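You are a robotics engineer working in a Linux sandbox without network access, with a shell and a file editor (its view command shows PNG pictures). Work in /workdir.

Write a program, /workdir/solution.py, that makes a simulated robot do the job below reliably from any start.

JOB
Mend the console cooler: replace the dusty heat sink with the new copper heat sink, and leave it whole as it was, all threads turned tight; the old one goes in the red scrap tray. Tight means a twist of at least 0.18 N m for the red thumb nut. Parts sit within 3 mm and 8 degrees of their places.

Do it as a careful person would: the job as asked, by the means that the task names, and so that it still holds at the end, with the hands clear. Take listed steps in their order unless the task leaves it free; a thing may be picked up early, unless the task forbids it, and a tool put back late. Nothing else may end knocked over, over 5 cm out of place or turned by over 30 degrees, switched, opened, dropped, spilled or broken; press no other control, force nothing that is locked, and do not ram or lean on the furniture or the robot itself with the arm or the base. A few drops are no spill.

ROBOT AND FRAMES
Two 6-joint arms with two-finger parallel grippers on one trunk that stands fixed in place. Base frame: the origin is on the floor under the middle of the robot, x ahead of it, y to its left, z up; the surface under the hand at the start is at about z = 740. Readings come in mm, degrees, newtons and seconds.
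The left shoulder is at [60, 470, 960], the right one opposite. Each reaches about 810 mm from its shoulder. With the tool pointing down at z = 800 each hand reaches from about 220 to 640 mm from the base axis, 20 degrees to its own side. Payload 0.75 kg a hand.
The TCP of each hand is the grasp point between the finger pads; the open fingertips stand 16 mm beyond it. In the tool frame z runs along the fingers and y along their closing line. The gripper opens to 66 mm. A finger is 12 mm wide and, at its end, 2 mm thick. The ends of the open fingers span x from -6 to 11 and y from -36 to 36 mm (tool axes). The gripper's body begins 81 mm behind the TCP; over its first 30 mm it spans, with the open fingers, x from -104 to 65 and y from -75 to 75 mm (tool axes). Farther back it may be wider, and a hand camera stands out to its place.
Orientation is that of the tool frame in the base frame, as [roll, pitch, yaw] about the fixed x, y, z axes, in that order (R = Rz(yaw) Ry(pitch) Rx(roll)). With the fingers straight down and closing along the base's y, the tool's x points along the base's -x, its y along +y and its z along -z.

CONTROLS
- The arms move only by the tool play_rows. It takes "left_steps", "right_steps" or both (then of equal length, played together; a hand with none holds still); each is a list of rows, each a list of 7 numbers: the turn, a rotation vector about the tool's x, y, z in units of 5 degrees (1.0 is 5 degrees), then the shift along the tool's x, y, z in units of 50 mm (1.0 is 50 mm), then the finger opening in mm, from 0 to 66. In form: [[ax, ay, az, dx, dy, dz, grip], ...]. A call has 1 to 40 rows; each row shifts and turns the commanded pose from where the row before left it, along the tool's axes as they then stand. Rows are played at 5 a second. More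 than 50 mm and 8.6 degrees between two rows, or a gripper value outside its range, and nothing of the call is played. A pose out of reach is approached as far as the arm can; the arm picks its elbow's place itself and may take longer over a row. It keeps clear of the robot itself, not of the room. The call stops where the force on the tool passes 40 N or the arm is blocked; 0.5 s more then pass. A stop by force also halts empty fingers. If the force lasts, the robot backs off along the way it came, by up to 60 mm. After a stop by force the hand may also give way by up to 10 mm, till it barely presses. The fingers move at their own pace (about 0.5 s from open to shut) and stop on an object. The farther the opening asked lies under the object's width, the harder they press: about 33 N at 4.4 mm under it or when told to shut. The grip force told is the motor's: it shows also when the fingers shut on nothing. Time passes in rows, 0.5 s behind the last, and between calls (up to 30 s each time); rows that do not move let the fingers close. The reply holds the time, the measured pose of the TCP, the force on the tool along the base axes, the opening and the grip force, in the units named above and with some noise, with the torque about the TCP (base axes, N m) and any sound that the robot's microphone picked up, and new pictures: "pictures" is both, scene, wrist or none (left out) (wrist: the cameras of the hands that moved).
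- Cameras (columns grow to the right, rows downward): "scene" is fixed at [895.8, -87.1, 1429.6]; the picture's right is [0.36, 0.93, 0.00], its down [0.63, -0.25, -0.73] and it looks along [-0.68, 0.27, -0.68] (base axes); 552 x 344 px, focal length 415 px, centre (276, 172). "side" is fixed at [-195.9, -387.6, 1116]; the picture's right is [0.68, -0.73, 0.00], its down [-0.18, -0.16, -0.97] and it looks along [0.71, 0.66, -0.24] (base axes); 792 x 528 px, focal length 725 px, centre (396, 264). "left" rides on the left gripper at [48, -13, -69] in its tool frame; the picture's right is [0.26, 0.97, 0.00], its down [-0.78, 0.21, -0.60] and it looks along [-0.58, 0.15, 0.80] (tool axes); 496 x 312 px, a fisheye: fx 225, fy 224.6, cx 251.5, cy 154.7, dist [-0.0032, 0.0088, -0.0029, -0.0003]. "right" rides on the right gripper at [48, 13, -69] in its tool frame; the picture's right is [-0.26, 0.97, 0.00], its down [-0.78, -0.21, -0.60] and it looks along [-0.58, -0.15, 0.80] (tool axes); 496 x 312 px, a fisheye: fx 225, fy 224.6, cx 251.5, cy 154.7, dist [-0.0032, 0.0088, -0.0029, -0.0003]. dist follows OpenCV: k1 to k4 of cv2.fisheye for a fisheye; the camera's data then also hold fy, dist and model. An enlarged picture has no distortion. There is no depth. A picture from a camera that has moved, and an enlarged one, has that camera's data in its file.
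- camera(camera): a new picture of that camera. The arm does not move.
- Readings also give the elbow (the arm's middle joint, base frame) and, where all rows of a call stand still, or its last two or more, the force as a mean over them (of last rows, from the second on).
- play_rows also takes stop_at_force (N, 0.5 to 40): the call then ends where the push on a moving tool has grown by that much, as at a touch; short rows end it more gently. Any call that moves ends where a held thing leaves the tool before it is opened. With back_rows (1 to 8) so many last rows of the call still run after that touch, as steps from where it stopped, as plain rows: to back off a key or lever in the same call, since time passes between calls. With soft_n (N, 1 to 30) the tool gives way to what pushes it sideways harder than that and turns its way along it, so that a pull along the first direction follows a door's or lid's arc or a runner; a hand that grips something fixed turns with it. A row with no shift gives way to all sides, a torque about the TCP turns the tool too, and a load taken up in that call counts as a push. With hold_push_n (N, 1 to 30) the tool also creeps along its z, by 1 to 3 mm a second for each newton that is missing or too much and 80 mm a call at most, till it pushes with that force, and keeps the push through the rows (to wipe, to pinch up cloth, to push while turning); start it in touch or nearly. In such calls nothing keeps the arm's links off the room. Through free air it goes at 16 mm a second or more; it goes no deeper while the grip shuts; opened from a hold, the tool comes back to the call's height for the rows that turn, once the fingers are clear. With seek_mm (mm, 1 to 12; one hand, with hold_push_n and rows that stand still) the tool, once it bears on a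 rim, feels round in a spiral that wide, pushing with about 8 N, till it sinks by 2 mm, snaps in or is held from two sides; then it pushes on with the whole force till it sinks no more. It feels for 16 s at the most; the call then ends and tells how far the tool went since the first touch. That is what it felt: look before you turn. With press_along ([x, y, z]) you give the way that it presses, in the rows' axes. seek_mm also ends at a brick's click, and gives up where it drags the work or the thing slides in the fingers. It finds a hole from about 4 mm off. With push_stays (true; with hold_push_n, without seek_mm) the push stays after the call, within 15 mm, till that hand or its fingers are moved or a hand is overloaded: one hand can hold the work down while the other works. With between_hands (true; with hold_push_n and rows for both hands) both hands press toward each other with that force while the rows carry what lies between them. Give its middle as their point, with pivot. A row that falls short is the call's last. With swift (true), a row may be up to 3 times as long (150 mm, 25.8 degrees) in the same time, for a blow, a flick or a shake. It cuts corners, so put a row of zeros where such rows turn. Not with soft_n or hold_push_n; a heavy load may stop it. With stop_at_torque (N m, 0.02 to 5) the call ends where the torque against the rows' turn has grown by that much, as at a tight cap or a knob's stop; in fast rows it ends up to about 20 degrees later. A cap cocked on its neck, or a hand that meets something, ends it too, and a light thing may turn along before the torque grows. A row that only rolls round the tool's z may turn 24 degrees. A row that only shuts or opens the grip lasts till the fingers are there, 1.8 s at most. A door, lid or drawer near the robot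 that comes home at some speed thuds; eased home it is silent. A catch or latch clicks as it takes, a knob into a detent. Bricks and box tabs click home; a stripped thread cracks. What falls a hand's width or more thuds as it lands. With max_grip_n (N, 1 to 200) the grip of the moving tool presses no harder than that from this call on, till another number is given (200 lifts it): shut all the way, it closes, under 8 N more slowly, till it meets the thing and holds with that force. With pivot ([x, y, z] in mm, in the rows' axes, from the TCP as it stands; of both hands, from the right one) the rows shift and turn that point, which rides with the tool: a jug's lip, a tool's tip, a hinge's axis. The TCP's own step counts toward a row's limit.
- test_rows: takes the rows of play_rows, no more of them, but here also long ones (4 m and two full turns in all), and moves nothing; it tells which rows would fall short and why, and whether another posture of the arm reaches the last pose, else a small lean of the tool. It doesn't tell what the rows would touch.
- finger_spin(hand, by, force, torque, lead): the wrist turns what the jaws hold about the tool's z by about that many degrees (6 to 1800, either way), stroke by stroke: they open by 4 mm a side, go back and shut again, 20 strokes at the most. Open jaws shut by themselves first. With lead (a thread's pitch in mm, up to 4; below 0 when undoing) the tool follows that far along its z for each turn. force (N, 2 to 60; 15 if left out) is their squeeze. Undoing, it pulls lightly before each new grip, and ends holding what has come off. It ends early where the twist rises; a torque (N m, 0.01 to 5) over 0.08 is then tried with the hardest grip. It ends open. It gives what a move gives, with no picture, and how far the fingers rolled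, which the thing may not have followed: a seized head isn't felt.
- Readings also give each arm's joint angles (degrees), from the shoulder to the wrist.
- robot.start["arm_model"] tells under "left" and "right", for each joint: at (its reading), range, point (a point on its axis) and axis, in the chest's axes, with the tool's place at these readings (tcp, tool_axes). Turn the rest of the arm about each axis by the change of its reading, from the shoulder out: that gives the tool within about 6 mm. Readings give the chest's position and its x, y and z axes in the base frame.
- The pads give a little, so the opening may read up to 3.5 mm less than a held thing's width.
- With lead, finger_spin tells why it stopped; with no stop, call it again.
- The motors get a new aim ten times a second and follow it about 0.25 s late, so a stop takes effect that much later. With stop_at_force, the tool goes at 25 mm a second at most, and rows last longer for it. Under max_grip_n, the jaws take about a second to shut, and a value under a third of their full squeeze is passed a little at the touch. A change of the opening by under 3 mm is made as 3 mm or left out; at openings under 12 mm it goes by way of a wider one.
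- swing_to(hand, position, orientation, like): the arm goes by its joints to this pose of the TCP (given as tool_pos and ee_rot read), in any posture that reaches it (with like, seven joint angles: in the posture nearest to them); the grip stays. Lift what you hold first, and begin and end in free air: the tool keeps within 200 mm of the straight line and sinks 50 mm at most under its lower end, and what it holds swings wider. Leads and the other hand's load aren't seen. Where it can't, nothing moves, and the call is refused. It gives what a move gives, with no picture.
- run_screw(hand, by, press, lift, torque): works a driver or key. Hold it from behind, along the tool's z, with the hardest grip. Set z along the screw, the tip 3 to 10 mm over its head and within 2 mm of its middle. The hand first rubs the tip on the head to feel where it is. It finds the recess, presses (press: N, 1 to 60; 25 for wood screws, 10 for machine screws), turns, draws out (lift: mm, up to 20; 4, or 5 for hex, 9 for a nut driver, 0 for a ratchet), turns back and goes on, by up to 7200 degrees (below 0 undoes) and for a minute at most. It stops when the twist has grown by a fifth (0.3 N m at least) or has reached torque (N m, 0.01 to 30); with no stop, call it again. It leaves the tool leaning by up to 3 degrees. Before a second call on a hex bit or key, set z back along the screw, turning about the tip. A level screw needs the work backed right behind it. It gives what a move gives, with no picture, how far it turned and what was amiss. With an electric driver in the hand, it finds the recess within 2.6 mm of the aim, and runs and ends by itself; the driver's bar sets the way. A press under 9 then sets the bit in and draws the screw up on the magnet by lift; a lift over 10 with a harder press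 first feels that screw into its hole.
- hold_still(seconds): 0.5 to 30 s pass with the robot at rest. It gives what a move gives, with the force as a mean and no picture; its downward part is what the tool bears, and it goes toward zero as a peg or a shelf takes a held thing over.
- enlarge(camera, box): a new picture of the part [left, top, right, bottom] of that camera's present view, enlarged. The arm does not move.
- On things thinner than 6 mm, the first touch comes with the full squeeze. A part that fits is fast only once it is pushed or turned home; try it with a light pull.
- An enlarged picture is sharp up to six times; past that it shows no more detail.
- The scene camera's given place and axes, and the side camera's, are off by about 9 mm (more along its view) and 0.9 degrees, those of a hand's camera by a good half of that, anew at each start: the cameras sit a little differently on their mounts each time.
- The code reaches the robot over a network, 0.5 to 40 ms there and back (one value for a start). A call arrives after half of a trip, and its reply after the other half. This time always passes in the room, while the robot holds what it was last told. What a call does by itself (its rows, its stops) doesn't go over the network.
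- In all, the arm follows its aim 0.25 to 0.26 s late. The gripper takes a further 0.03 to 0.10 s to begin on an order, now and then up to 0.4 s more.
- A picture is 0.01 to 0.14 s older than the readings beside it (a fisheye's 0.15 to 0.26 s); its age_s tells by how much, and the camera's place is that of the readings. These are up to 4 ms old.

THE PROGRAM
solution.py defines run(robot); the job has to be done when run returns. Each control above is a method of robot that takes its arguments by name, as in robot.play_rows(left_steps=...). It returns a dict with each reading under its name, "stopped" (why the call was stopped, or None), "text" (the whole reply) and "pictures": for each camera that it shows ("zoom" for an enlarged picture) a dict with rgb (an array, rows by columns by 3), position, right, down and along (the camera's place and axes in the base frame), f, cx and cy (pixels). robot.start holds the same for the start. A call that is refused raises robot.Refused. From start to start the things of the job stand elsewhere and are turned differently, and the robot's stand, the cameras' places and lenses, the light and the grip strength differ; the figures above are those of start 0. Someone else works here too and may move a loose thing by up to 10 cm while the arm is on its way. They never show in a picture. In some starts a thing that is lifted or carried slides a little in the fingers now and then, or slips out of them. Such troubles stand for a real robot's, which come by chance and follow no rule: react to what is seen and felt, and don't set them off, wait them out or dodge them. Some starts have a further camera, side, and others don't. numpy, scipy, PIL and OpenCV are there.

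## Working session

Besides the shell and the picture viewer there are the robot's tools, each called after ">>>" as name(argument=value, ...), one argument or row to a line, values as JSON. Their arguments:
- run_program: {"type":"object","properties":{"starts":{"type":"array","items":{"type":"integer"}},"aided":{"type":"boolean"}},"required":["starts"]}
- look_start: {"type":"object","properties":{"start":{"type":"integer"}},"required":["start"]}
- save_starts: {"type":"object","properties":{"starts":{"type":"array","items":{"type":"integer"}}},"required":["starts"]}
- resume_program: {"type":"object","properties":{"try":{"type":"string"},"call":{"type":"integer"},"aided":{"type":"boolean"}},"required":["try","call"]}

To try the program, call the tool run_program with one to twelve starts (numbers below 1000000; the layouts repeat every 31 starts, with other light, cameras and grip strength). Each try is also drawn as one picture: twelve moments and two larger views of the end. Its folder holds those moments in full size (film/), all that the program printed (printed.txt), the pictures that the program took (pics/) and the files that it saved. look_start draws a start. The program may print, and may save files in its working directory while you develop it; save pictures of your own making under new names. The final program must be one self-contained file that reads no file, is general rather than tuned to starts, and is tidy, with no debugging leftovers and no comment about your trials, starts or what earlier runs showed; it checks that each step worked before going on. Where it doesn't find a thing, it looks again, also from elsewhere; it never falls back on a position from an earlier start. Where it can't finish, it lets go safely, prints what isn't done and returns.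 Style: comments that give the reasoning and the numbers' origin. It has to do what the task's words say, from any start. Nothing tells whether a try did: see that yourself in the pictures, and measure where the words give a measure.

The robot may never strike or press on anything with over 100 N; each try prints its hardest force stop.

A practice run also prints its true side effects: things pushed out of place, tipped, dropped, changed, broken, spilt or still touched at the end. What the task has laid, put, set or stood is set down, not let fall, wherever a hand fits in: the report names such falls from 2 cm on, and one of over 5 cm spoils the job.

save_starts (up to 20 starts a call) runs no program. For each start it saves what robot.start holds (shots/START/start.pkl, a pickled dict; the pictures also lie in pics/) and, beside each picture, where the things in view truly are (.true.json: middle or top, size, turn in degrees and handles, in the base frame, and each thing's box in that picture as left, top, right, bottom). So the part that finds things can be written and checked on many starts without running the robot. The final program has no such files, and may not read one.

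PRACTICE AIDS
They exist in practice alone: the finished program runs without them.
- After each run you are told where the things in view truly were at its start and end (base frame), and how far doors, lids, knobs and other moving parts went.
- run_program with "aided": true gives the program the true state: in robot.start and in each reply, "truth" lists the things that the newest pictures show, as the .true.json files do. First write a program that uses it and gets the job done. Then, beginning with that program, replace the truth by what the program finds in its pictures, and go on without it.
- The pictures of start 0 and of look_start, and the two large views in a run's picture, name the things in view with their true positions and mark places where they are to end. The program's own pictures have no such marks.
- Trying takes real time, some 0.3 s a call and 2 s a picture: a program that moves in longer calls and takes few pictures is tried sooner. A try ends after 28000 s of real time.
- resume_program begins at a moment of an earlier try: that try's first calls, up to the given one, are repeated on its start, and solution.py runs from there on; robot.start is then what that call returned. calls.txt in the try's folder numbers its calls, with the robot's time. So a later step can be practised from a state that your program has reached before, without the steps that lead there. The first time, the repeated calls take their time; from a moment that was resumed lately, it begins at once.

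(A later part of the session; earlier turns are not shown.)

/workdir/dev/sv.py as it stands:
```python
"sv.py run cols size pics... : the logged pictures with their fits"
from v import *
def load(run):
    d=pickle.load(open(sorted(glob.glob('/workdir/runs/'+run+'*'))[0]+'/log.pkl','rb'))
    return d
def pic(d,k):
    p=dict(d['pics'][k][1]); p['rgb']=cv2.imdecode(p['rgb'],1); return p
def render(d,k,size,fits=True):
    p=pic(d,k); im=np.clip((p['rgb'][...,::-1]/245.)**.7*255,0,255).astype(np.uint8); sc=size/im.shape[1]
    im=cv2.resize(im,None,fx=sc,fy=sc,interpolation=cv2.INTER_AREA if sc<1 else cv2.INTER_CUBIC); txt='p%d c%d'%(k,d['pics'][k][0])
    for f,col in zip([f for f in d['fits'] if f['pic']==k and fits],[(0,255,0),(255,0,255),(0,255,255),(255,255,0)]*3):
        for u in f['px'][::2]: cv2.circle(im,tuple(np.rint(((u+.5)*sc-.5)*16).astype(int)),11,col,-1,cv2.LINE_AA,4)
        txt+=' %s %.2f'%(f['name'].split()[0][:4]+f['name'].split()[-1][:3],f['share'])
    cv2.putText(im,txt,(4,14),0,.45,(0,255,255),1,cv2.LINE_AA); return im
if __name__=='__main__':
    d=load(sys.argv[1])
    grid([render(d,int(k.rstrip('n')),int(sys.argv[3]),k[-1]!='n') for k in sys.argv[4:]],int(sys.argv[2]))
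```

```bash
cd /workdir/runs/043_start13; n=$(grep -n "STEP fit the clamp bar" log.txt | cut -d: -f1); tail -n +$n log.txt | grep -v "lift miss" | cut -c1-260 | head -120
```

```text
 973  1384 STEP fit the clamp bar
 973  1384   plan clamp bar left lean 0 [357. 104. 830.] -93 True
 977  1389   fit p146 clamp bar 0.84 252 moved [-0.3 -0.  -0.7  0.2 -0.8 -0. ]
 980  1392   fit p147 clamp bar 0.77 251 moved [ 0.2 -0.1 -0.2  0.1 -0.8 -0. ]
 984  1396   lower None 2:1.3(-0.9,0.7)4 0:0.9(0.8,-0.0)2
 986  1399   grip 15.2 18.8 [10.1, -5.4, 0.6] [541.3 228.6 759. ]
 990  1404 INJECT drop ('clamp bar', np.False_)
 992  1406 RECOVER the clamp bar is not where it was | console 352 107 801 y-93 t0; copper 357 107 787 y87 t0; collar 358 106 813 y-93 t0; fan 357 106 822 y-93 t0; bar 542 234 744 y-89 t0; nut 293 -46 759 y51 t0; nut 475 402 747 y133 t0; dusty  431 296 772 y-3
 999  1417   cand p148 clamp bar [('0.63', 537, 230), ('0.44', 422, 116), ('0.41', 419, 103), ('0.41', 552, 232), ('0.41', 522, 232), ('0.37', 419, 61)]
1001  1426   fit p149 clamp bar 0.84 251 moved [ 0.3 -3.4  0.5  0.4  0.1  0.6]
1001  1426   plan clamp bar left lean 0 [357. 104. 830.] -93 True
1005  1432   fit p150 clamp bar 0.85 251 moved [-0.8  0.9 -2.2  1.6 -1.1  0.1]
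1008  1434   fit p151 clamp bar 0.76 251 moved [ 0.2  0.1  0.5  0.  -0.7 -0. ]
1012  1438   lower None 2:1.9(-0.4,1.5)3 0:0.4(1.5,-0.2)3
1014  1441   grip 15.2 19.0 [-4.3, 1.6, 0.6] [543.9 229.3 760.1]
1018  1446 INJECT move console c
1022  1452   held p152 clamp bar 0.83 206 moved [-0.1  0.1 -1.3 -0.1 -0.1  0.1]
1022  1452   fit p152 console 0.21 447 moved [ 2.5  8.2  0.4  0.2  0.  -2.3]
1022  1452   fit p152 console 0.62 465 moved [ 2.2 28.8 -0.3  0.4 -0.2 12. ]
1022  1452 RECOVER the console is not where it was | console 352 107 801 y-93 t0; copper 357 107 787 y87 t0; collar 358 106 813 y-93 t0; fan 357 106 822 y-93 t0; bar 327 71 868 y-105 t0; nut 293 -46 759 y51 t0; nut 475 402 747 y133 t0; dusty  431 296 772 y-31 
1028  1460   cand p153 console [('0.05', 474, 258), ('0.05', 348, 108), ('0.03', 495, 123), ('0.02', 276, -134), ('0.02', 267, -2)]
1030  1462   fit p154 console 0.22 1121 moved [  -2.2  -21.     2.6    0.1   -0.4 -179.5]
1032  1464   fit p155 console 0.89 567 moved [  -4.4   -8.     0.3    0.     0.2 -179.7]
1032  1464   plan clamp bar left lean 0 [356. 103. 830.] -93 True
1036  1469   held p156 clamp bar 0.85 206 moved [ 0.  -0.   0.  -0.   0.2  0.1]
1036  1469   fit p156 console 0.88 429 moved [-1.   1.1 -0.6 -0.1 -0.   0. ]
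1051  1484   lower -0.6 21:20.8(-0.5,0.9)2 19:20.2(0.6,-0.9)-0 17:15.7(-0.9,0.6)3 15:15.8(0.4,-0.2)0 13:12.0(-1.1,0.8)3 7:10.0(0.4,-0.3)2 3:3.9(-0.9,0.8)3 1:2.9(-0.3,0.0)0 -1:0.8(0.5,-0.1)0 -3:-0.6(0.0,0.2)8 -5:-0.6(0.0,0.2)0
1055  1487   fit p157 console 0.84 492 moved [ 0.3 -0.1 -0.1  0.2 -0.   0.1]
1055  1487   fit p157 clamp bar 0.77 251 moved [-0.4  0.4 -0.2  0.  -0.   0. ]
1055  1487 STEP screw on the first thumb nut
1055  1487   plan first thumb nut left lean 0 [359. 152. 839.] -63 True
1059  1492   fit p158 first thumb nut 0.59 215 moved [-0.4 -1.1 -0.4 -0.2  0.   0. ]
1062  1495   fit p159 first thumb nut 0.57 214 moved [ 0.4  0.6 -2.4  0.   0.1 -0. ]
1066  1499   lower None 2:1.8(-0.6,1.0)3 0:1.3(0.7,-1.5)2
1070  1503   grip 27.0 18.0 [2.8, -5.4, 0.1] [291.2 -48.2 770.5]
1074  1508 INJECT drop ('first thumb nut', np.False_)
1076  1511 RECOVER the first thumb nut is not where it was | console 352 107 801 y-93 t0; copper 357 107 787 y87 t0; collar 358 106 813 y-93 t0; fan 357 106 822 y-93 t0; bar 358 107 834 y-93 t0; nut 292 -45 759 y50 t0; nut 475 402 747 y133 t0; dusty  431 296 7
1083  1521   cand p160 first thumb nut [('0.29', 290, -48), ('0.04', 354, 183), ('0.03', 333, 86), ('0.03', 333, 120), ('0.02', 315, 81), ('0.02', 378, 56)]
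1085  1522   fit p161 first thumb nut 0.69 223 moved [-0.2  0.7  2.6 -1.2 -2.   0.1]
1085  1522   plan first thumb nut left lean 0 [359. 152. 839.] -63 True
1089  1527   fit p162 first thumb nut 0.60 215 moved [-0.4  1.4 -4.1 -0.1  0.5 -0.2]
1092  1530   fit p163 first thumb nut 0.54 214 moved [-0.1  0.   0.   0.2 -0.1  0. ]
1096  1534   lower None 2:-0.3(-2.1,0.7)1 0:1.8(1.0,-1.0)3
1099  1537   grip 26.6 19.3 [5.2, -11.1, -0.4] [291.5 -47.3 770.6]
1105  1546    TEXT stopped in row 9 (left hand): the held thing left the tool; the commanded pose is now the measured one ['heard: thud']
1105  1546 RECOVER the first thumb nut is not where it was | console 352 107 801 y-93 t0; copper 357 107 787 y87 t0; collar 358 106 813 y-93 t0; fan 357 106 822 y-93 t0; bar 358 107 834 y-93 t0; nut 344 45 775 y-143 t0; nut 475 402 747 y133 t0; dusty  431 296 
1112  1553   fit p164 console 0.89 836 moved [-0.1 -0.1  0.5 -0.   0.1 -0.1]
1112  1553   fit p164 first thumb nut 0.29 217 moved [ 2.3 -5.5 -2.7 -0.   0.1 -0. ]
1116  1557   cand p165 first thumb nut [('0.36', 341, 41), ('0.25', 324, 59), ('0.15', 405, 275), ('0.13', 404, 253), ('0.10', 456, 251), ('0.06', 384, 266)]
1118  1559   fit p166 first thumb nut 0.60 222 moved [ 1.3 -0.6 -4.4 -2.   0.8  0. ]
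1118  1559   plan first thumb nut left lean 0 [360. 152. 839.] -3 True
1122  1564   fit p167 first thumb nut 0.65 117 moved [-0.5  0.5 -0.3 -0.4  1.3  0.2]
1125  1566   fit p168 first thumb nut 0.57 119 moved [-0.2  0.3  0.3 -0.1 -0.   0. ]
1129  1571   lower None 2:2.0(0.2,-0.2)2 0:0.7(-0.4,-0.2)2
1131  1573   grip 27.0 18.9 [2.2, -2.9, -0.5] [343.7  43.  787.6]
1137  1580 RECOVER the first thumb nut is still on its thread | console 352 108 801 y-93 t0; copper 357 107 787 y87 t0; collar 357 108 813 y-94 t0; fan 356 108 822 y-94 t0; bar 357 107 834 y-94 t0; nut 344 46 775 y-143 t0; nut 475 402 747 y133 t0; dusty  431 2
1143  1594   fit p169 console 0.66 692 moved [-0.8 -1.3 -0.8  0.  -0.1 -0.4]
1143  1594   fit p169 console 0.66 692 moved [-0.8 -1.3 -0.9  0.  -0.1 -0.4]
1166  1617   twist first thumb nut
1166  1617 RECOVER the hand does not get to its place | console 351 108 801 y-93 t0; copper 356 108 787 y87 t0; collar 355 109 813 y-93 t0; fan 355 109 822 y-92 t0; bar 355 109 834 y-93 t0; nut 343 47 775 y-143 t0; nut 475 402 747 y133 t0; dusty  431 296 772 y
1172  1625   fit p170 console 0.29 646 moved [-4.2 -0.2 -0.3  0.2 -0.2 -6.3]
1172  1625   fit p170 console 0.57 694 moved [ -6.  -15.5  -0.3   0.    0.2  -6.3]
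1172  1625 RECOVER the console is not where it was | console 336 115 801 y-100 t0; copper 341 114 787 y80 t0; collar 341 115 828 y-100 t11; fan 339 117 837 y-100 t11; bar 338 116 849 y-104 t11; nut 322 55 775 y-149 t0; nut 475 402 747 y133 t0; dusty  430 296 7
1178  1638   cand p171 console [('0.07', 328, 110), ('0.05', 475, 263), ('0.05', 460, 86), ('0.04', 547, -36), ('0.03', 265, -90)]
1180  1640   fit p172 console 0.78 1112 moved [   2.4  -11.2    0.8   -0.2    0.1 -179.4]
1184  1650   fit p173 console 0.71 758 moved [-0.4  0.1 -1.6 -0.1  0.1  0.2]
1184  1650   fit p173 console 0.71 758 moved [-0.4  0.1 -1.6 -0.1  0.1  0.2]
1186  1654 RECOVER the left arm was stopped: None | console 336 115 801 y-100 t0; copper 342 114 787 y80 t0; collar 341 114 816 y-99 t7; fan 342 113 825 y-99 t7; bar 381 88 772 y61 t180; nut 322 55 775 y-149 t0; nut 475 402 747 y133 t0; dusty  431 296 772 y-31
1190  1660    TEXT stopped in row 6 (left hand): the force on the tool passed its limit at 40 N (the readings are from after the stop); the commanded pose is now the measured one []
1190  1660 RECOVER the left arm was stopped: stopped in row 6 (left hand): the force on the tool passed its limit at 40 N (the readings are from after the stop); the commanded pose is now the measured one | console 336 115 801 y-100 t0; copper 342 114 787 y80 
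1196  1666   fit p174 console 0.68 757 moved [-0.2  0.1 -0.2 -0.1 -0.   0. ]
1196  1666   fit p174 console 0.68 757 moved [-0.2  0.1 -0.2 -0.1 -0.1  0. ]
1203  1682   twist first thumb nut
1203  1682 RECOVER the left arm was stopped: None | console 336 116 801 y-100 t0; copper 341 115 787 y80 t0; collar 341 116 813 y-99 t0; fan 341 116 822 y-99 t0; bar 381 89 772 y61 t180; nut 322 56 775 y-149 t0; nut 475 402 747 y133 t0; dusty  430 297 772 y-31
1209  1689   fit p175 console 0.49 612 moved [-6.8 -4.5  2.5 -0.2 -0.1 -3.3]
1209  1689   fit p175 console 0.64 604 moved [-6.8 -7.9  0.2  0.1 -0.1 -3.2]
1209  1689 RECOVER the console is not where it was | console 330 124 801 y-103 t0; copper 335 122 787 y77 t0; collar 335 123 813 y-102 t0; fan 335 124 822 y-102 t0; bar 373 94 772 y57 t180; nut 312 64 775 y-152 t0; nut 475 402 747 y133 t0; dusty  430 297 772 y
1215  1702   cand p176 console [('0.06', 325, 120), ('0.05', 481, 303), ('0.04', 454, 90), ('0.03', 553, 192), ('0.03', 547, -8)]
1217  1704   fit p177 console 0.84 1037 moved [  0.4  -8.3   0.5  -0.   -0.  179.8]
1221  1714   fit p178 console 0.73 682 moved [ 0.   0.5 -1.3  0.1 -0.1  0.1]
1221  1714   fit p178 console 0.73 682 moved [ 0.   0.5 -1.3  0.1 -0.1  0.1]
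1244  1742   twist first thumb nut
1244  1742 Traceback (most recent call last):
  File "solution.py", line 2043, in run
    say('STEP',name); W.persist(*step)
                      ~~~~~~~~~^^^^^^^
  File "solution.py", line 1652, in persist
    raise trouble or Trouble('ten attempts did not do it')
  File "solution.py", line 1648, in persist
    if attempt(*details):
       ~~~~~~~^^^^^^^^^^
  File "solution.py", line 1790, in replace_nut
    return self.run_down(nut)
           ~~~~~~~~~~~~~^^^^^
  File "solution.py", line 1779, in run_down
    self.twist_up(nut, left, TIGHT / 2)
    ~~~~~~~~~~~~~^^^^^^^^^^^^^^^^^^^^^^
  File "solution.py", line 1985, in tu_
    try: return _tu(W,n,*a)
                ~~~^^^^^^^^
  File "solution.py", line 1799, in twist_up
    self.centre(self.spin_pose(arm, nut, -END_ROLL)[0], 0.9)
    ~~~~~~~~~~~^^^^^^^^^^^^^^^^^^^^^^^^^^^^^^^^^^^^^^^^^^^^^
  File "solution.py", line 1457, in centre
    raise Trouble('the hand does not get to its place')
<run_path>.Trouble: the hand does not get to its place
```

```bash
cd /workdir/runs/043_start17; cat printed.txt | cut -c1-200;  n=$(grep -n "STEP put the dusty" log.txt | cut -d: -f1); tail -n +$n log.txt | grep -v "lift miss" | cut -c1-260 | head -70
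```

```text
Trying again: the first thumb nut is not where it was
Trying again: the second thumb nut is not where it was
Trying again: the second thumb nut is not where it was
Trying again: the clamp bar is not where it was
Trying again: the console is not where it was
Trying again: the fan is not where it was
Trying again: the right arm was stopped: None
Trying again: the air collar is not where it was
Trying again: the dusty heat sink is not where it was
Trying again: the scrap tray is not where it was
Trying again: the dusty heat sink is not where it was
Trying again: the dusty heat sink is not where it was
Trying again: the dusty heat sink is not where it was
Trying again: the dusty heat sink is not where it was
Trying again: the dusty heat sink is not where it was
Trying again: the dusty heat sink is not where it was
put the dusty heat sink in the tray
 plan',t.name,o[0].side,'lean %.0f'%(180-tilt_of(o[1])),o[2][:3,3].round(),'%.0f'%yaw_of(o[2]),o[3]); return o
  File "solution.py", line 1409, in plan
    raise Trouble(f'there is no place for the {thing.name}') if self.held else Lost(thing)
<run_path>.Lost: the dusty heat sink is not where it was

cpu 131.235315424
 536   718 STEP put the dusty heat sink in the tray
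 536   718 INJECT move scrap tray b
 536   718   plan dusty heat sink right lean 3 [509. -78. 756.] 95 True
 541   724   fit p70 console 0.75 659 moved [ 0.   0.1  0.1 -0.  -0.   0. ]
 545   728   lower None 2:1.7(-0.9,-0.2)2 0:0.4(0.3,0.2)3
 547   731   grip 53.6 18.4 [-3.7, -5.3, -0.2] [ 372.8 -138.1  809. ]
 551   735 INJECT drop ('dusty heat sink', np.True_)
 553   739 RECOVER the dusty heat sink is not where it was | console 361 -135 801 y-133 t0; copper 258 -270 768 y-37 t0; collar 506 -240 750 y-135 t0; fan 282 -594 747 y105 t0; bar 291 -331 756 y-135 t0; nut 433 -301 747 y-85 t0; nut 390 -337 747 y100 t0; dust
 560   747   fit p71 console 0.83 855 moved [-0.3 -0.9  0.1 -0.1  0.1  0.1]
 560   747   fit p71 dusty heat sink 0.64 971 moved [ 0.7 -1.3  0.3 -2.  -0.9  0.1]
 560   747   plan dusty heat sink right lean 3 [509. -78. 756.] 95 True
 565   752   fit p72 console 0.74 643 moved [ 0.3  0.7 -0.1  0.  -0.1 -0.1]
 565   752   fit p72 console 0.74 643 moved [ 0.3  0.7 -0.1  0.  -0.1 -0.1]
 569   756   lower None 2:2.1(-0.3,0.3)3 0:-0.4(-0.0,-0.1)2
 571   759   grip 53.6 19.9 [1.6, 1.5, 0.5] [ 373.4 -137.7  808. ]
 579   770   held p73 dusty heat sink 0.70 953 moved [-0.2  0.1  0.3  0.1 -0.  -0.4]
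 581   772   fit p74 scrap tray 0.06 76 moved [-4.4 -2.7 -0.  -0.1  0.8  1.1]
 581   772 RECOVER the scrap tray is not where it was | console 361 -135 801 y-133 t0; copper 258 -270 768 y-37 t0; collar 506 -240 750 y-135 t0; fan 282 -594 747 y105 t0; bar 291 -331 756 y-135 t0; nut 433 -301 747 y-85 t0; nut 390 -337 747 y100 t0; dusty  50
 587   782   cand p75 scrap tray [('0.02', 336, 88), ('0.02', 435, 1), ('0.02', 420, -121), ('0.02', 483, -258), ('0.01', 570, -211)]
 590   787   cand p76 scrap tray [('0.63', 532, -40), ('0.12', 468, -82), ('0.06', 466, -2), ('0.05', 582, 18), ('0.05', 242, -244)]
 594   793   cand p77 scrap tray [('0.03', 492, -112), ('0.03', 549, -36), ('0.02', 338, 100), ('0.02', 438, 4), ('0.02', 561, -184)]
 598   797   cand p78 scrap tray [('0.03', 304, 87), ('0.02', 479, -258), ('0.02', 382, 91), ('0.02', 371, -61), ('0.02', 440, 9)]
 600   799   fit p79 scrap tray 0.38 162 moved [ 4.2  4.6  0.9  1.5  0.2 -0.7]
 601   799   cand p80 scrap tray [('0.18', 558, -8), ('0.08', 496, -52), ('0.06', 482, 24), ('0.04', 262, -270), ('0.04', 560, 68)]
 605   804   cand p81 scrap tray [('0.16', 524, -76), ('0.04', 515, -2), ('0.03', 598, -80), ('0.02', 364, 128), ('0.02', 454, 65)]
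 607   805   fit p82 scrap tray 0.40 106 moved [ 5.9  4.2 -3.5  2.   0.1  1.9]
 609   806   fit p83 scrap tray 0.18 87 moved [ 6.3 -1.7  0.7  0.2  0.1 -5.8]
 613   810   cand p84 scrap tray [('0.03', 314, 96), ('0.02', 366, 148), ('0.02', 434, 1), ('0.02', 420, -121), ('0.02', 525, -220)]
 615   811   fit p85 scrap tray 0.40 162 moved [ 0.3  4.4  4.2  1.9  0.3 -0.7]
 619   815   cand p86 scrap tray [('0.33', 551, -42), ('0.06', 494, -98), ('0.03', 490, -2), ('0.02', 230, 104), ('0.02', 368, -162)]
 621   817   fit p87 scrap tray 0.80 87 moved [ 9.  -0.8  1.3  0.4 -0.6 -3.1]
 621   817   plan dusty heat sink right lean 3 [ 263. -526.  740.] 105 False
 625   826   held p88 dusty heat sink 0.69 953 moved [-0.  -0.   0.  -0.   0.1 -0. ]
 631   834   lower None 37:38.0(0.9,-1.1)2 29:29.0(0.3,-1.7)3 21:21.2(1.4,-0.2)3 13:12.9(0.9,-0.6)3 5:4.6(1.1,-1.0)2
 635   837   lower -2.9 2:2.0(1.4,-0.3)2 -1:-0.2(0.7,-0.5)11 -4:-2.9(0.8,-0.8)21 -7:-3.0(0.9,-0.9)-5
 637   840   plan dusty heat sink right lean 21 [558. -36. 757.] 15 True
 641   847   fit p89 dusty heat sink 0.11 963 moved [-28.7  -2.   -0.3   0.6  -2.6   0.1]
 641   847 RECOVER the dusty heat sink is not where it was | console 361 -135 801 y-133 t0; copper 258 -270 768 y-37 t0; collar 506 -240 750 y-135 t0; fan 282 -594 747 y105 t0; bar 291 -331 756 y-135 t0; nut 433 -301 747 y-85 t0; nut 390 -337 747 y100 t0; dust
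 647   858   cand p90 dusty heat sink [('0.18', 292, -354), ('0.17', 313, -480), ('0.16', 322, -324), ('0.13', 262, -384), ('0.11', 98, -652)]
 649   862   fit p91 dusty heat sink 0.16 1013 moved [  2.1   6.4  -7.9   3.6   5.7 179.5]
 651   866   fit p92 dusty heat sink 0.72 1024 moved [ 0.2 -3.4 -0.1 -0.6 -0.6  0.6]
 651   866 RECOVER the dusty heat sink is not where it was | console 361 -135 801 y-133 t0; copper 258 -270 768 y-37 t0; collar 506 -240 750 y-135 t0; fan 282 -594 747 y105 t0; bar 291 -331 756 y-135 t0; nut 433 -301 747 y-85 t0; nut 390 -337 747 y100 t0; dust
 655   874   cand p93 dusty heat sink [('0.19', 388, -262), ('0.18', 313, -478), ('0.17', 313, -262), ('0.17', 308, -339), ('0.15', 278, -369)]
 657   877   fit p94 dusty heat sink 0.17 971 moved [ 5.7  6.2  6.3 -6.5 -3.1  1.5]
 659   882   fit p95 dusty heat sink 0.73 1024 moved [-1.1 -2.   0.  -0.3 -0.5  0.5]
 659   882 RECOVER the dusty heat sink is not where it was | console 361 -135 801 y-133 t0; copper 258 -270 768 y-37 t0; collar 506 -240 750 y-135 t0; fan 282 -594 747 y105 t0; bar 291 -331 756 y-135 t0; nut 433 -301 747 y-85 t0; nut 390 -337 747 y100 t0; dust
 663   889   cand p96 dusty heat sink [('0.18', 389, -261), ('0.17', 312, -479), ('0.17', 312, -263), ('0.16', 309, -338), ('0.15', 279, -368)]
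 665   892   fit p97 dusty heat sink 0.17 949 moved [ 5.3  3.3  5.2 -6.8 -1.   1.4]
 667   896   fit p98 dusty heat sink 0.72 1024 moved [-0.8 -2.6 -0.4 -0.2 -0.5  0.5]
 667   896 RECOVER the dusty heat sink is not where it was | console 361 -135 801 y-133 t0; copper 258 -270 768 y-37 t0; collar 506 -240 750 y-135 t0; fan 282 -594 747 y105 t0; bar 291 -331 756 y-135 t0; nut 433 -301 747 y-85 t0; nut 390 -337 747 y100 t0; dust
 671   903   cand p99 dusty heat sink [('0.19', 387, -263), ('0.17', 307, -339), ('0.17', 312, -479), ('0.17', 312, -263), ('0.15', 277, -369)]
 673   906   fit p100 dusty heat sink 0.17 951 moved [ 5.  -0.9  6.6 -8.9 -0.9  1.1]
 675   910   fit p101 dusty heat sink 0.19 1013 moved [ -3.9 -19.8  -1.9  -2.4  -7.3  -0.1]
 677   915   fit p102 dusty heat sink 0.73 1024 moved [-0.8 -3.1 -0.2 -0.3 -0.5  0.5]
 677   915 RECOVER the dusty heat sink is not where it was | console 361 -135 801 y-133 t0; copper 258 -270 768 y-37 t0; collar 506 -240 750 y-135 t0; fan 282 -594 747 y105 t0; bar 291 -331 756 y-135 t0; nut 433 -301 747 y-85 t0; nut 390 -337 747 y100 t0; dust
 681   922   cand p103 dusty heat sink [('0.19', 387, -263), ('0.19', 308, -339), ('0.18', 312, -263), ('0.17', 312, -479), ('0.16', 278, -369)]
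 683   925   fit p104 dusty heat sink 0.17 949 moved [ 5.7  0.3  6.  -7.8 -2.1  1.4]
 685   929   fit p105 dusty heat sink 0.18 1013 moved [ -3.9 -18.4  -1.5  -1.5  -6.8  -0.1]
 687   934   fit p106 dusty heat sink 0.24 921 moved [18.6 -0.1  2.4  5.4 -9.4  1.1]
 689   937   fit p107 dusty heat sink 0.71 1024 moved [-1.  -3.   0.2 -0.3 -0.5  0.5]
 689   937 RECOVER the dusty heat sink is not where it was | console 361 -135 801 y-133 t0; copper 258 -270 768 y-37 t0; collar 506 -240 750 y-135 t0; fan 282 -594 747 y105 t0; bar 291 -331 756 y-135 t0; nut 433 -301 747 y-85 t0; nut 390 -337 747 y100 t0; dust
 693   945   cand p108 dusty heat sink [('0.19', 306, -341), ('0.19', 389, -261), ('0.18', 312, -479), ('0.18', 312, -263), ('0.16', 276, -371)]
 695   948   fit p109 dusty heat sink 0.16 1013 moved [  3.4 -16.2  -3.5  -3.   -0.3  -0.5]
 697   952   fit p110 dusty heat sink 0.18 951 moved [  5.1  -0.7   4.3 -10.5  -0.5   1.1]
 699   956   fit p111 dusty heat sink 0.72 1024 moved [-0.7 -2.8 -0.3 -0.3 -0.5  0.6]
 699   956 Traceback (most recent call last):
  File "solution.py", line 2043, in run
    say('STEP',name); W.persist(*step)
                      ~~~~~~~~~^^^^^^^
  File "solution.py", line 1652, in persist
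```

```bash
cd /workdir/runs; grep -c "left the tool" 04*/log.txt | grep -v ":0"; grep -h -A1 "left the tool" 04*/log.txt | cut -c1-330; echo; grep "RECOVER the dusty" 043_start17/log.txt | tail -2; cat /workdir/dev/off.py
```

```text
041_start20/log.txt:1
042_start20/log.txt:1
042_start6033/log.txt:1
043_start13/log.txt:4
043_start2/log.txt:3
043_start21/log.txt:1
 186   290    TEXT stopped in row 5 (left hand): the held thing left the tool; the commanded pose is now the measured one []
 186   290 RECOVER the fingers slid off the second thumb nut | console 383 5 801 y-85 t0; copper 431 -177 768 y122 t0; collar 387 6 813 y-85 t0; fan 387 6 822 y-85 t0; bar 389 6 834 y-85 t0; nut 312 346 747 y158 t0; nut 393 -43 847 y-142 t0; dusty  388 6 787 y-85 t0; tray 411 225 766 y-92 t0
--
 375   542    TEXT stopped in row 4 (right hand): the held thing left the tool; the commanded pose is now the measured one []
 375   542   lift miss [-0.1  0.9 -2. ] [-2.4, -3.2, 0.0] 24.6
--
 357   522    TEXT stopped in row 4 (left hand): the held thing left the tool; the commanded pose is now the measured one []
 357   522   lift miss [-0.4 -0.4 -0.8] [-1.8, 1.1, -0.8] 23.9
--
 294   468    TEXT stopped in row 14 (left hand): the held thing left the tool; the commanded pose is now the measured one []
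 294   468   rolled to -165 13.7 [0.18, 0.07, 0.0] [0.9, -0.8, 0.3] [360.4  46.8 866.4]
--
 309   494    TEXT stopped in row 8 (left hand): the held thing left the tool; the commanded pose is now the measured one []
 309   494 RECOVER the fingers slid off the second thumb nut | console 358 100 801 y-91 t0; copper 377 -57 768 y144 t0; collar 363 100 813 y-91 t0; fan 363 100 822 y-91 t0; bar 363 100 834 y-91 t0; nut 293 -46 759 y51 t0; nut 363 52 852 y76 t0; dusty  363 100 787 y-91 t0; tray 429 297 766 y-91 t0
--
 325   518    TEXT stopped in row 14 (left hand): the held thing left the tool; the commanded pose is now the measured one []
 325   518 RECOVER the fingers slid off the second thumb nut | console 352 107 801 y-93 t0; copper 377 -57 768 y144 t0; collar 358 107 813 y-93 t0; fan 358 107 822 y-93 t0; bar 358 107 834 y-94 t0; nut 293 -46 759 y51 t0; nut 355 59 852 y77 t0; dusty  357 107 787 y-93 t0; tray 429 297 766 y-91 t0
--
1105  1546    TEXT stopped in row 9 (left hand): the held thing left the tool; the commanded pose is now the measured one ['heard: thud']
1105  1546 RECOVER the first thumb nut is not where it was | console 352 107 801 y-93 t0; copper 357 107 787 y87 t0; collar 358 106 813 y-93 t0; fan 357 106 822 y-93 t0; bar 358 107 834 y-93 t0; nut 344 45 775 y-143 t0; nut 475 402 747 y133 t0; dusty  431 296 772 y-31 t0; tray 430 296 766 y-91 t0
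--
 315   492    TEXT stopped in row 8 (right hand): the held thing left the tool; the commanded pose is now the measured one []
 315   492 RECOVER the fingers slid off the second thumb nut | console 365 3 801 y-86 t0; copper 398 -171 768 y10 t0; collar 370 3 813 y-86 t0; fan 370 3 822 y-86 t0; bar 370 3 834 y-86 t0; nut 575 299 747 y135 t0; nut 374 -44 852 y63 t0; dusty  370 3 787 y-86 t0; tray 455 241 766 y-96 t0
--
 330   517    TEXT stopped in row 14 (right hand): the held thing left the tool; the commanded pose is now the measured one []
 330   517   rolled to -165 11.3 [-0.14, 0.11, -0.05] [-1.8, -0.5, 1.8] [382.5 -41.2 869.6]
--
 347   547    TEXT stopped in row 14 (right hand): the held thing left the tool; the commanded pose is now the measured one []
 347   547   rolled to -165 20.3 [-0.03, 0.03, -0.02] [-2.3, -3.2, 0.5] [373.9 -49.6 867.5]
--
 328   498    TEXT stopped in row 8 (right hand): the held thing left the tool; the commanded pose is now the measured one []
 328   498 RECOVER the fingers slid off the second thumb nut | console 380 30 801 y-88 t0; copper 356 -146 768 y162 t0; collar 384 29 813 y-88 t0; fan 384 29 822 y-88 t0; bar 384 29 834 y-88 t0; nut 513 120 747 y-18 t0; nut 386 -18 852 y21 t0; dusty  384 29 787 y-88 t0; tray 416 243 766 y-91 t0

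 677   915 RECOVER the dusty heat sink is not where it was | console 361 -135 801 y-133 t0; copper 258 -270 768 y-37 t0; collar 506 -240 750 y-135 t0; fan 282 -594 747 y105 t0; bar 291 -331 756 y-135 t0; nut 433 -301 747 y-85 t0; nut 390 -337 747 y100 t0; dusty  309 -480 756 y107 t0
 689   937 RECOVER the dusty heat sink is not where it was | console 361 -135 801 y-133 t0; copper 258 -270 768 y-37 t0; collar 506 -240 750 y-135 t0; fan 282 -594 747 y105 t0; bar 291 -331 756 y-135 t0; nut 433 -301 747 y-85 t0; nut 390 -337 747 y100 t0; dusty  309 -480 756 y107 t0
"offline replay of logged pictures"
from sv import *
for f in ('p6_arm.py','p7_eyes.py','p8_plan.py','p9_job.py'): exec(compile(open(f).read(),f,'exec'))
class R: pass
_c={}
def replay(run,k):
    if run not in _c:
        _c.clear(); dd=sorted(glob.glob('/workdir/runs/'+run+'*'))[0]; _c[run]=(load(run),pickle.load(open(dd+'/states.pkl','rb')))
    d,S=_c[run]; r=R(); r.start=pickle.load(open('/workdir/shots/0/start.pkl','rb')); W=Job(r)
    call=d['pics'][k][0]; st=[v for n,v in S.items() if n!='pics' and v[0]<=call]
    if st:
        s=st[-1][1]
        for t,v in zip(W.things,s['things']): t.T,t.seated,t.spot=v
    f=[f for f in d['fits'] if f['pic']==k]; W.arm=W.arms[1]
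    view=View(pic(d,k))
    if f:
        W.arm.mount,W.arm.opening,view.pose=f[0]['mount'],f[0]['opening'],f[0]['pose']; W.arm.calibrated=bool(st)
        for x in f:
            if x['name']=='console' and st: W.place(W.console,view.pose@x['T'])
    return W,view,f
def truth_at(run,k):
    d=_c[run][0]; L=d['log']; n=d['pics'][k][0]
    for l in L[:n][::-1]:
        t=l['out'].get('truth')
        if t: return t['things'] if isinstance(t,dict) else t
def replay2(run,k):
    "any hand picture, with the state of the step's start"
    W,view,f=replay(run,k); d,S=_c[run]; n=d['pics'][k][0]; L=d['log']; side=L[n-1]['args']['camera']
    s=[v for m,v in S.items() if m!='pics' and v[0]<=n][-1][1]; nxt=[v for m,v in S.items() if m!='pics' and v[0]>n]
    for j,(a,v) in enumerate(zip(W.arms,s['arms'])):
        if not v[5] and nxt: v=nxt[0][1]['arms'][j]
        a.zeros,a.mount,a.lag,a.aim,a.grip,a.calibrated=v
    W.leaflet=s['leaflet']; W.fixtures[1:]=[(leaflet_shape(),W.leaflet)]; W.bare=s['bare']
    if side in('left','right'):
        W.arm=W.arms[side=='right']; W.arm.take([l for l in L[:n] if side+'_ee_rot' in l['out']][-1]['out']); view.pose=W.arm.camera
    else: view.pose=view.told
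    return W,view
```

```bash
cd /workdir/dev; cat p3_models.py
```

```text
# ---------------------------------------------------------------------------
# The things of the job
#
# Sizes were measured in the hand cameras' pictures. Each thing's origin lies under its
# middle, at the level of its foot. The console's lies under the cooler, with x along the
# line of the two studs and y towards the four ports.
# ---------------------------------------------------------------------------

TABLE = 740.0               # height of the table's top; the job board lies on it
BOARD = TABLE + 12.0
STUD_X, STUD_TOP = 48.0, 98.0
THREAD = 5.9                # how far a nut rises till it is free; it then rests on the stud's tip
FIN_PITCH = 4.79


def console_shape():
    s = Shape(3.0)
    s.outline(rect(0, -5, 200, 150), 15)            # circuit board
    s.block(rect(0, -5, 216, 166), 0, 14.8)
    s.outline(rect(0, -5, 216, 166.2), 21.4)        # the shell's rim
    s.outline(rect(0, -5, 207.6, 157.8), 21.4)
    s.walls(rect(0, -5, 216, 166), rect(0, -5, 208, 158), 21.2)
    for x in (-30, -10, 10, 30):                    # memory chips
        s.outline(rect(x, -57, 14.3, 10.3), 15.8)
    for x in (-74.85, -47.9, 47.9, 74.85):          # ports
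        s.outline(rect(x, 61, 17.6, 16.2), 24.5)
        s.block(rect(x, 61, 17.6, 16.2), 15, 24.5)
    for x, ys in ((-85.9, (25, -30, -45)), (85.9, (30, 15, -45))):      # capacitors
        for y in ys:
            s.circle(x, y, 24.5, 3.65)
            s.block(ngon(x, y, 3.65), 15, 24.5)
    s.outline(square(61.1), 24.1)                   # the socket's frame and the processor in it
    s.walls(square(61.1), square(56), 24)
    s.outline(square(39.4), 16.7)
    s.outline(square(29.6), 18.1)
    for x in (-STUD_X, STUD_X):
        s.post(x, 0, 2.95, 20, STUD_TOP - 1.5)
        s.circle(x, 0, STUD_TOP, 2.0)
    return s


def sink_shape():
    s = Shape(1.5)
    s.block(square(54), 0, 32)
    s.outline(square(54), 0)
    for corner in square(54):
        s.line((*corner, 0), (*corner, 32))
    for k in range(12):
        s.outline(rect((k - 5.5) * FIN_PITCH, 0, 1.36, 54), 32)
    return s


def collar_shape():
    s = Shape(1.5)
    s.box(square(54), 0, 12)
    s.circle(0, 0, 12, 22.2)
    for side in (1, -1):
        s.box(rect(side * 42.25, 0, 30.5, 19.7), 2.1, 12)
        s.circle(side * STUD_X, 0, 12, 3.7)
        s.post(side * 20.1, side * 20.1, 1.95, 12, 17.5)        # pins that hold the fan
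    return s


def fan_shape():
    s = Shape(1.5)
    s.prism(square(50), 0, 15)
    s.block(square(50), 0, 14.2)
    for x, y in square(40.2):
        s.circle(x, y, 15, 2.5)
    s.circle(0, 0, 15, 23.8)
    s.circle(0, 0, 14.5, 8.55)                      # the sticker on the hub
    return s


def bar_shape():
    """Its rounded long edges show 15.5 or 16 mm apart, as the light falls. So the ends and the
    holes get more points: they, not the width, are to tell the distance."""
    s = Shape(4.0)
    s.box(rect(0, 0, 117, 15.7), 0, 9)
    s.spacing = 0.5
    for side in (1, -1):
        s.line((side * 58.5, -7, 9), (side * 58.5, 7, 9))
        s.circle(side * STUD_X, 0, 9, 3.8)
    return s


def nut_shape():
    """Its ridges stand only 0.3 mm off the mean circle, so it is taken as round."""
    s = Shape(0.7)
    for z, radius in ((15, 12.8), (4.5, 13.6), (15, 3.55)):
        s.circle(0, 0, z, radius)
    s.block(ngon(0, 0, 12.7, 24), 5, 15)
    return s


def tray_shape():
    s = Shape(3.0)
    for k in range(4):                              # the corners are round, so they are left out
        for half, z in ((49.7, 26.5), (49.0, 0)):
            s.line(*apply(rot_z(90 * k), [(half, -40, z), (half, 40, z)]))
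    s.block(square(97), 0, 4)
    s.walls(square(97), square(94), 26.3)
    return s


def board_shape():
    s = Shape(8.0)
    s.outline(rect(0, 0, 620, 240), 12)
    s.block(rect(0, 0, 620, 240), 0, 11.8)
    return s


def fingers_shape(opening):
    """The two fingers in the tool's frame, with the outline that the hand's camera sees."""
    s = Shape(1.0)
    for side in (1, -1):
        def at(x, outward, z):
            return x, side * (opening / 2 + outward), z

        s.line(at(-2.1, 0, 16), at(-19.8, 4.9, -34))
        s.line(at(-2.1, 0, 16), at(7.8, 0, 16))
        s.line(at(7.8, 2.0, 16), at(13.8, 15.0, -14))
        s.solid([at(-2.1, 0, 16), at(7.8, 0, 16), at(7.8, 2.0, 16), at(-2.1, 2.0, 16),
                 at(-19.8, 4.9, -34), at(17.8, 4.9, -34), at(17.8, 23.7, -34), at(-10, 23.7, -34)])
    return s


def hand_shape(opening, lens):
    """All of the hand that could touch something: fingers, body (as given) and camera."""
    s = fingers_shape(opening)
    s.block(rect(-19.5, 0, 169, 150), -200, -81)
    s.block(rect(lens[0], lens[1], 44, 44), -81, lens[2] + 6)
    return s


def stand_shape():
    """The robot's own stand: a slab that may overhang the table, and the arms' feet on it."""
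    s = Shape(10.0)
    s.box(rect(0, 0, 384, 1200), 770, 833)
    for y in (-470, 470):
        s.box(ngon(60, y, 80), 833, 905)
    return s


def leaflet_shape():
    """The leaflet on its prop, leaning back from the middle of its foot. It is 420 mm wide, and
    gets 35 mm more on each side, since its ends are found only roughly."""
    s = Shape(10.0)
    s.solid([(x, y, z) for x in (-245, 245) for y, z in ((0, 0), (195, 0), (175, 265))])
    for x in (-245, 245):
        s.line((x, 0, 0), (x, 175, 265))
    return s


class Thing:
    """Something on the table, and what is known of its place.

    size:   of its bounding box; the fingers close along its y.
    colour: of its top, as log(red / green), log(blue / green) and log(brightness).
    period: the turn about z after which it looks the same.
    tips:   the fingertips' height over its foot. They stay clear of the part beneath, though the
            hand be 3 mm low; on a heat sink the camera then clears the studs.
    seat:   its place in the console.
    marks:  the points of it that have to meet their mates: holes, or corners.
    entry:  how far over the seat these first meet.
    alike:  moves after which most of its edges still match, so that a fit may lock on there.
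    """

    def __init__(self, name, shape, size, colour, period, tips=0.0, seat=None, marks=(), entry=0.0,
                 alike=()):
        self.name, self.shape, self.size, self.colour = name, shape, np.array(size, float), colour
        self.period, self.tips, self.seat, self.entry, self.alike = period, tips, seat, entry, alike
        self.least = 0.43 if period == 1 else 0.5   # share of its edges that a fit has to find
        self.marks = np.array([(*mark, 0.0) for mark in marks])
        self.T = None           # its pose, once it is found
        self.seated = False     # it sits in the console and moves with it
        self.spot = None        # the place kept free to lay it down
        self.askew = False      # it may lie at any height, and not flat

    def sigma(self, spread, height, tilt):
        """The uncertainty of its pose, for a fit. A narrow side hardly shows its tilt, and would
        take any that suits the shading; so it is allowed less of it."""
        tilts = tilt * np.minimum(self.size[1::-1] / 54, 1) ** 2
        return spread, spread, height, *tilts, np.degrees(2 * spread / norm(self.size[:2]))

    def corners(self):
        return np.array([(*c, z) for c in rect(0, 0, *self.size[:2]) for z in (0, self.size[2])])


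def make_things():
    red, holes = (1.1, -0.15, 3.9), [(-STUD_X, 0), (STUD_X, 0)]
    fins = [shift(k * FIN_PITCH) for k in (-1, 1)] + [shift(0, y) for y in (-14, -7, 7, 14)]
    sinks = [Thing(name, sink_shape(), (54, 54, 32), colour, 180, 22, shift(z=19), square(54), 5, fins)
             for name, colour in (('dusty heat sink', (0.2, -0.18, 3.7)),
                                  ('copper heat sink', (0.48, -0.33, 4.2)))]
    nuts = [Thing(name, nut_shape(), (27, 27, 15), red, 1, 4, shift(x, 0, 87), [(0, 0)], 11)
            for name, x in (('first thumb nut', -STUD_X), ('second thumb nut', STUD_X))]
    return [
        Thing('job board', board_shape(), (620, 240, 12), (0.09, -0.03, 4.9), 180),
        Thing('console', console_shape(), (216, 176, 18.2), (-0.45, 0.28, 4.2), 360,
              alike=[shift(0, -10) @ rot_z(180)]),
        Thing('scrap tray', tray_shape(), (100, 100, 26.5), red, 90),
        *sinks,
        Thing('air collar', collar_shape(), (115, 54, 12), (-0.38, 0.42, 4.4), 180,
              5, shift(z=51), holes, 45),
        Thing('fan', fan_shape(), (50, 50, 15), (0.04, -0.07, 3.2), 90,
              6, shift(z=63), [(20, 20), (-20, -20)], 8),
        Thing('clamp bar', bar_shape(), (117, 16, 9), (0.04, -0.04, 4.8), 180,
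              3.5, shift(z=78), holes, 20, [shift(-7), shift(7)]),
        *nuts]
```

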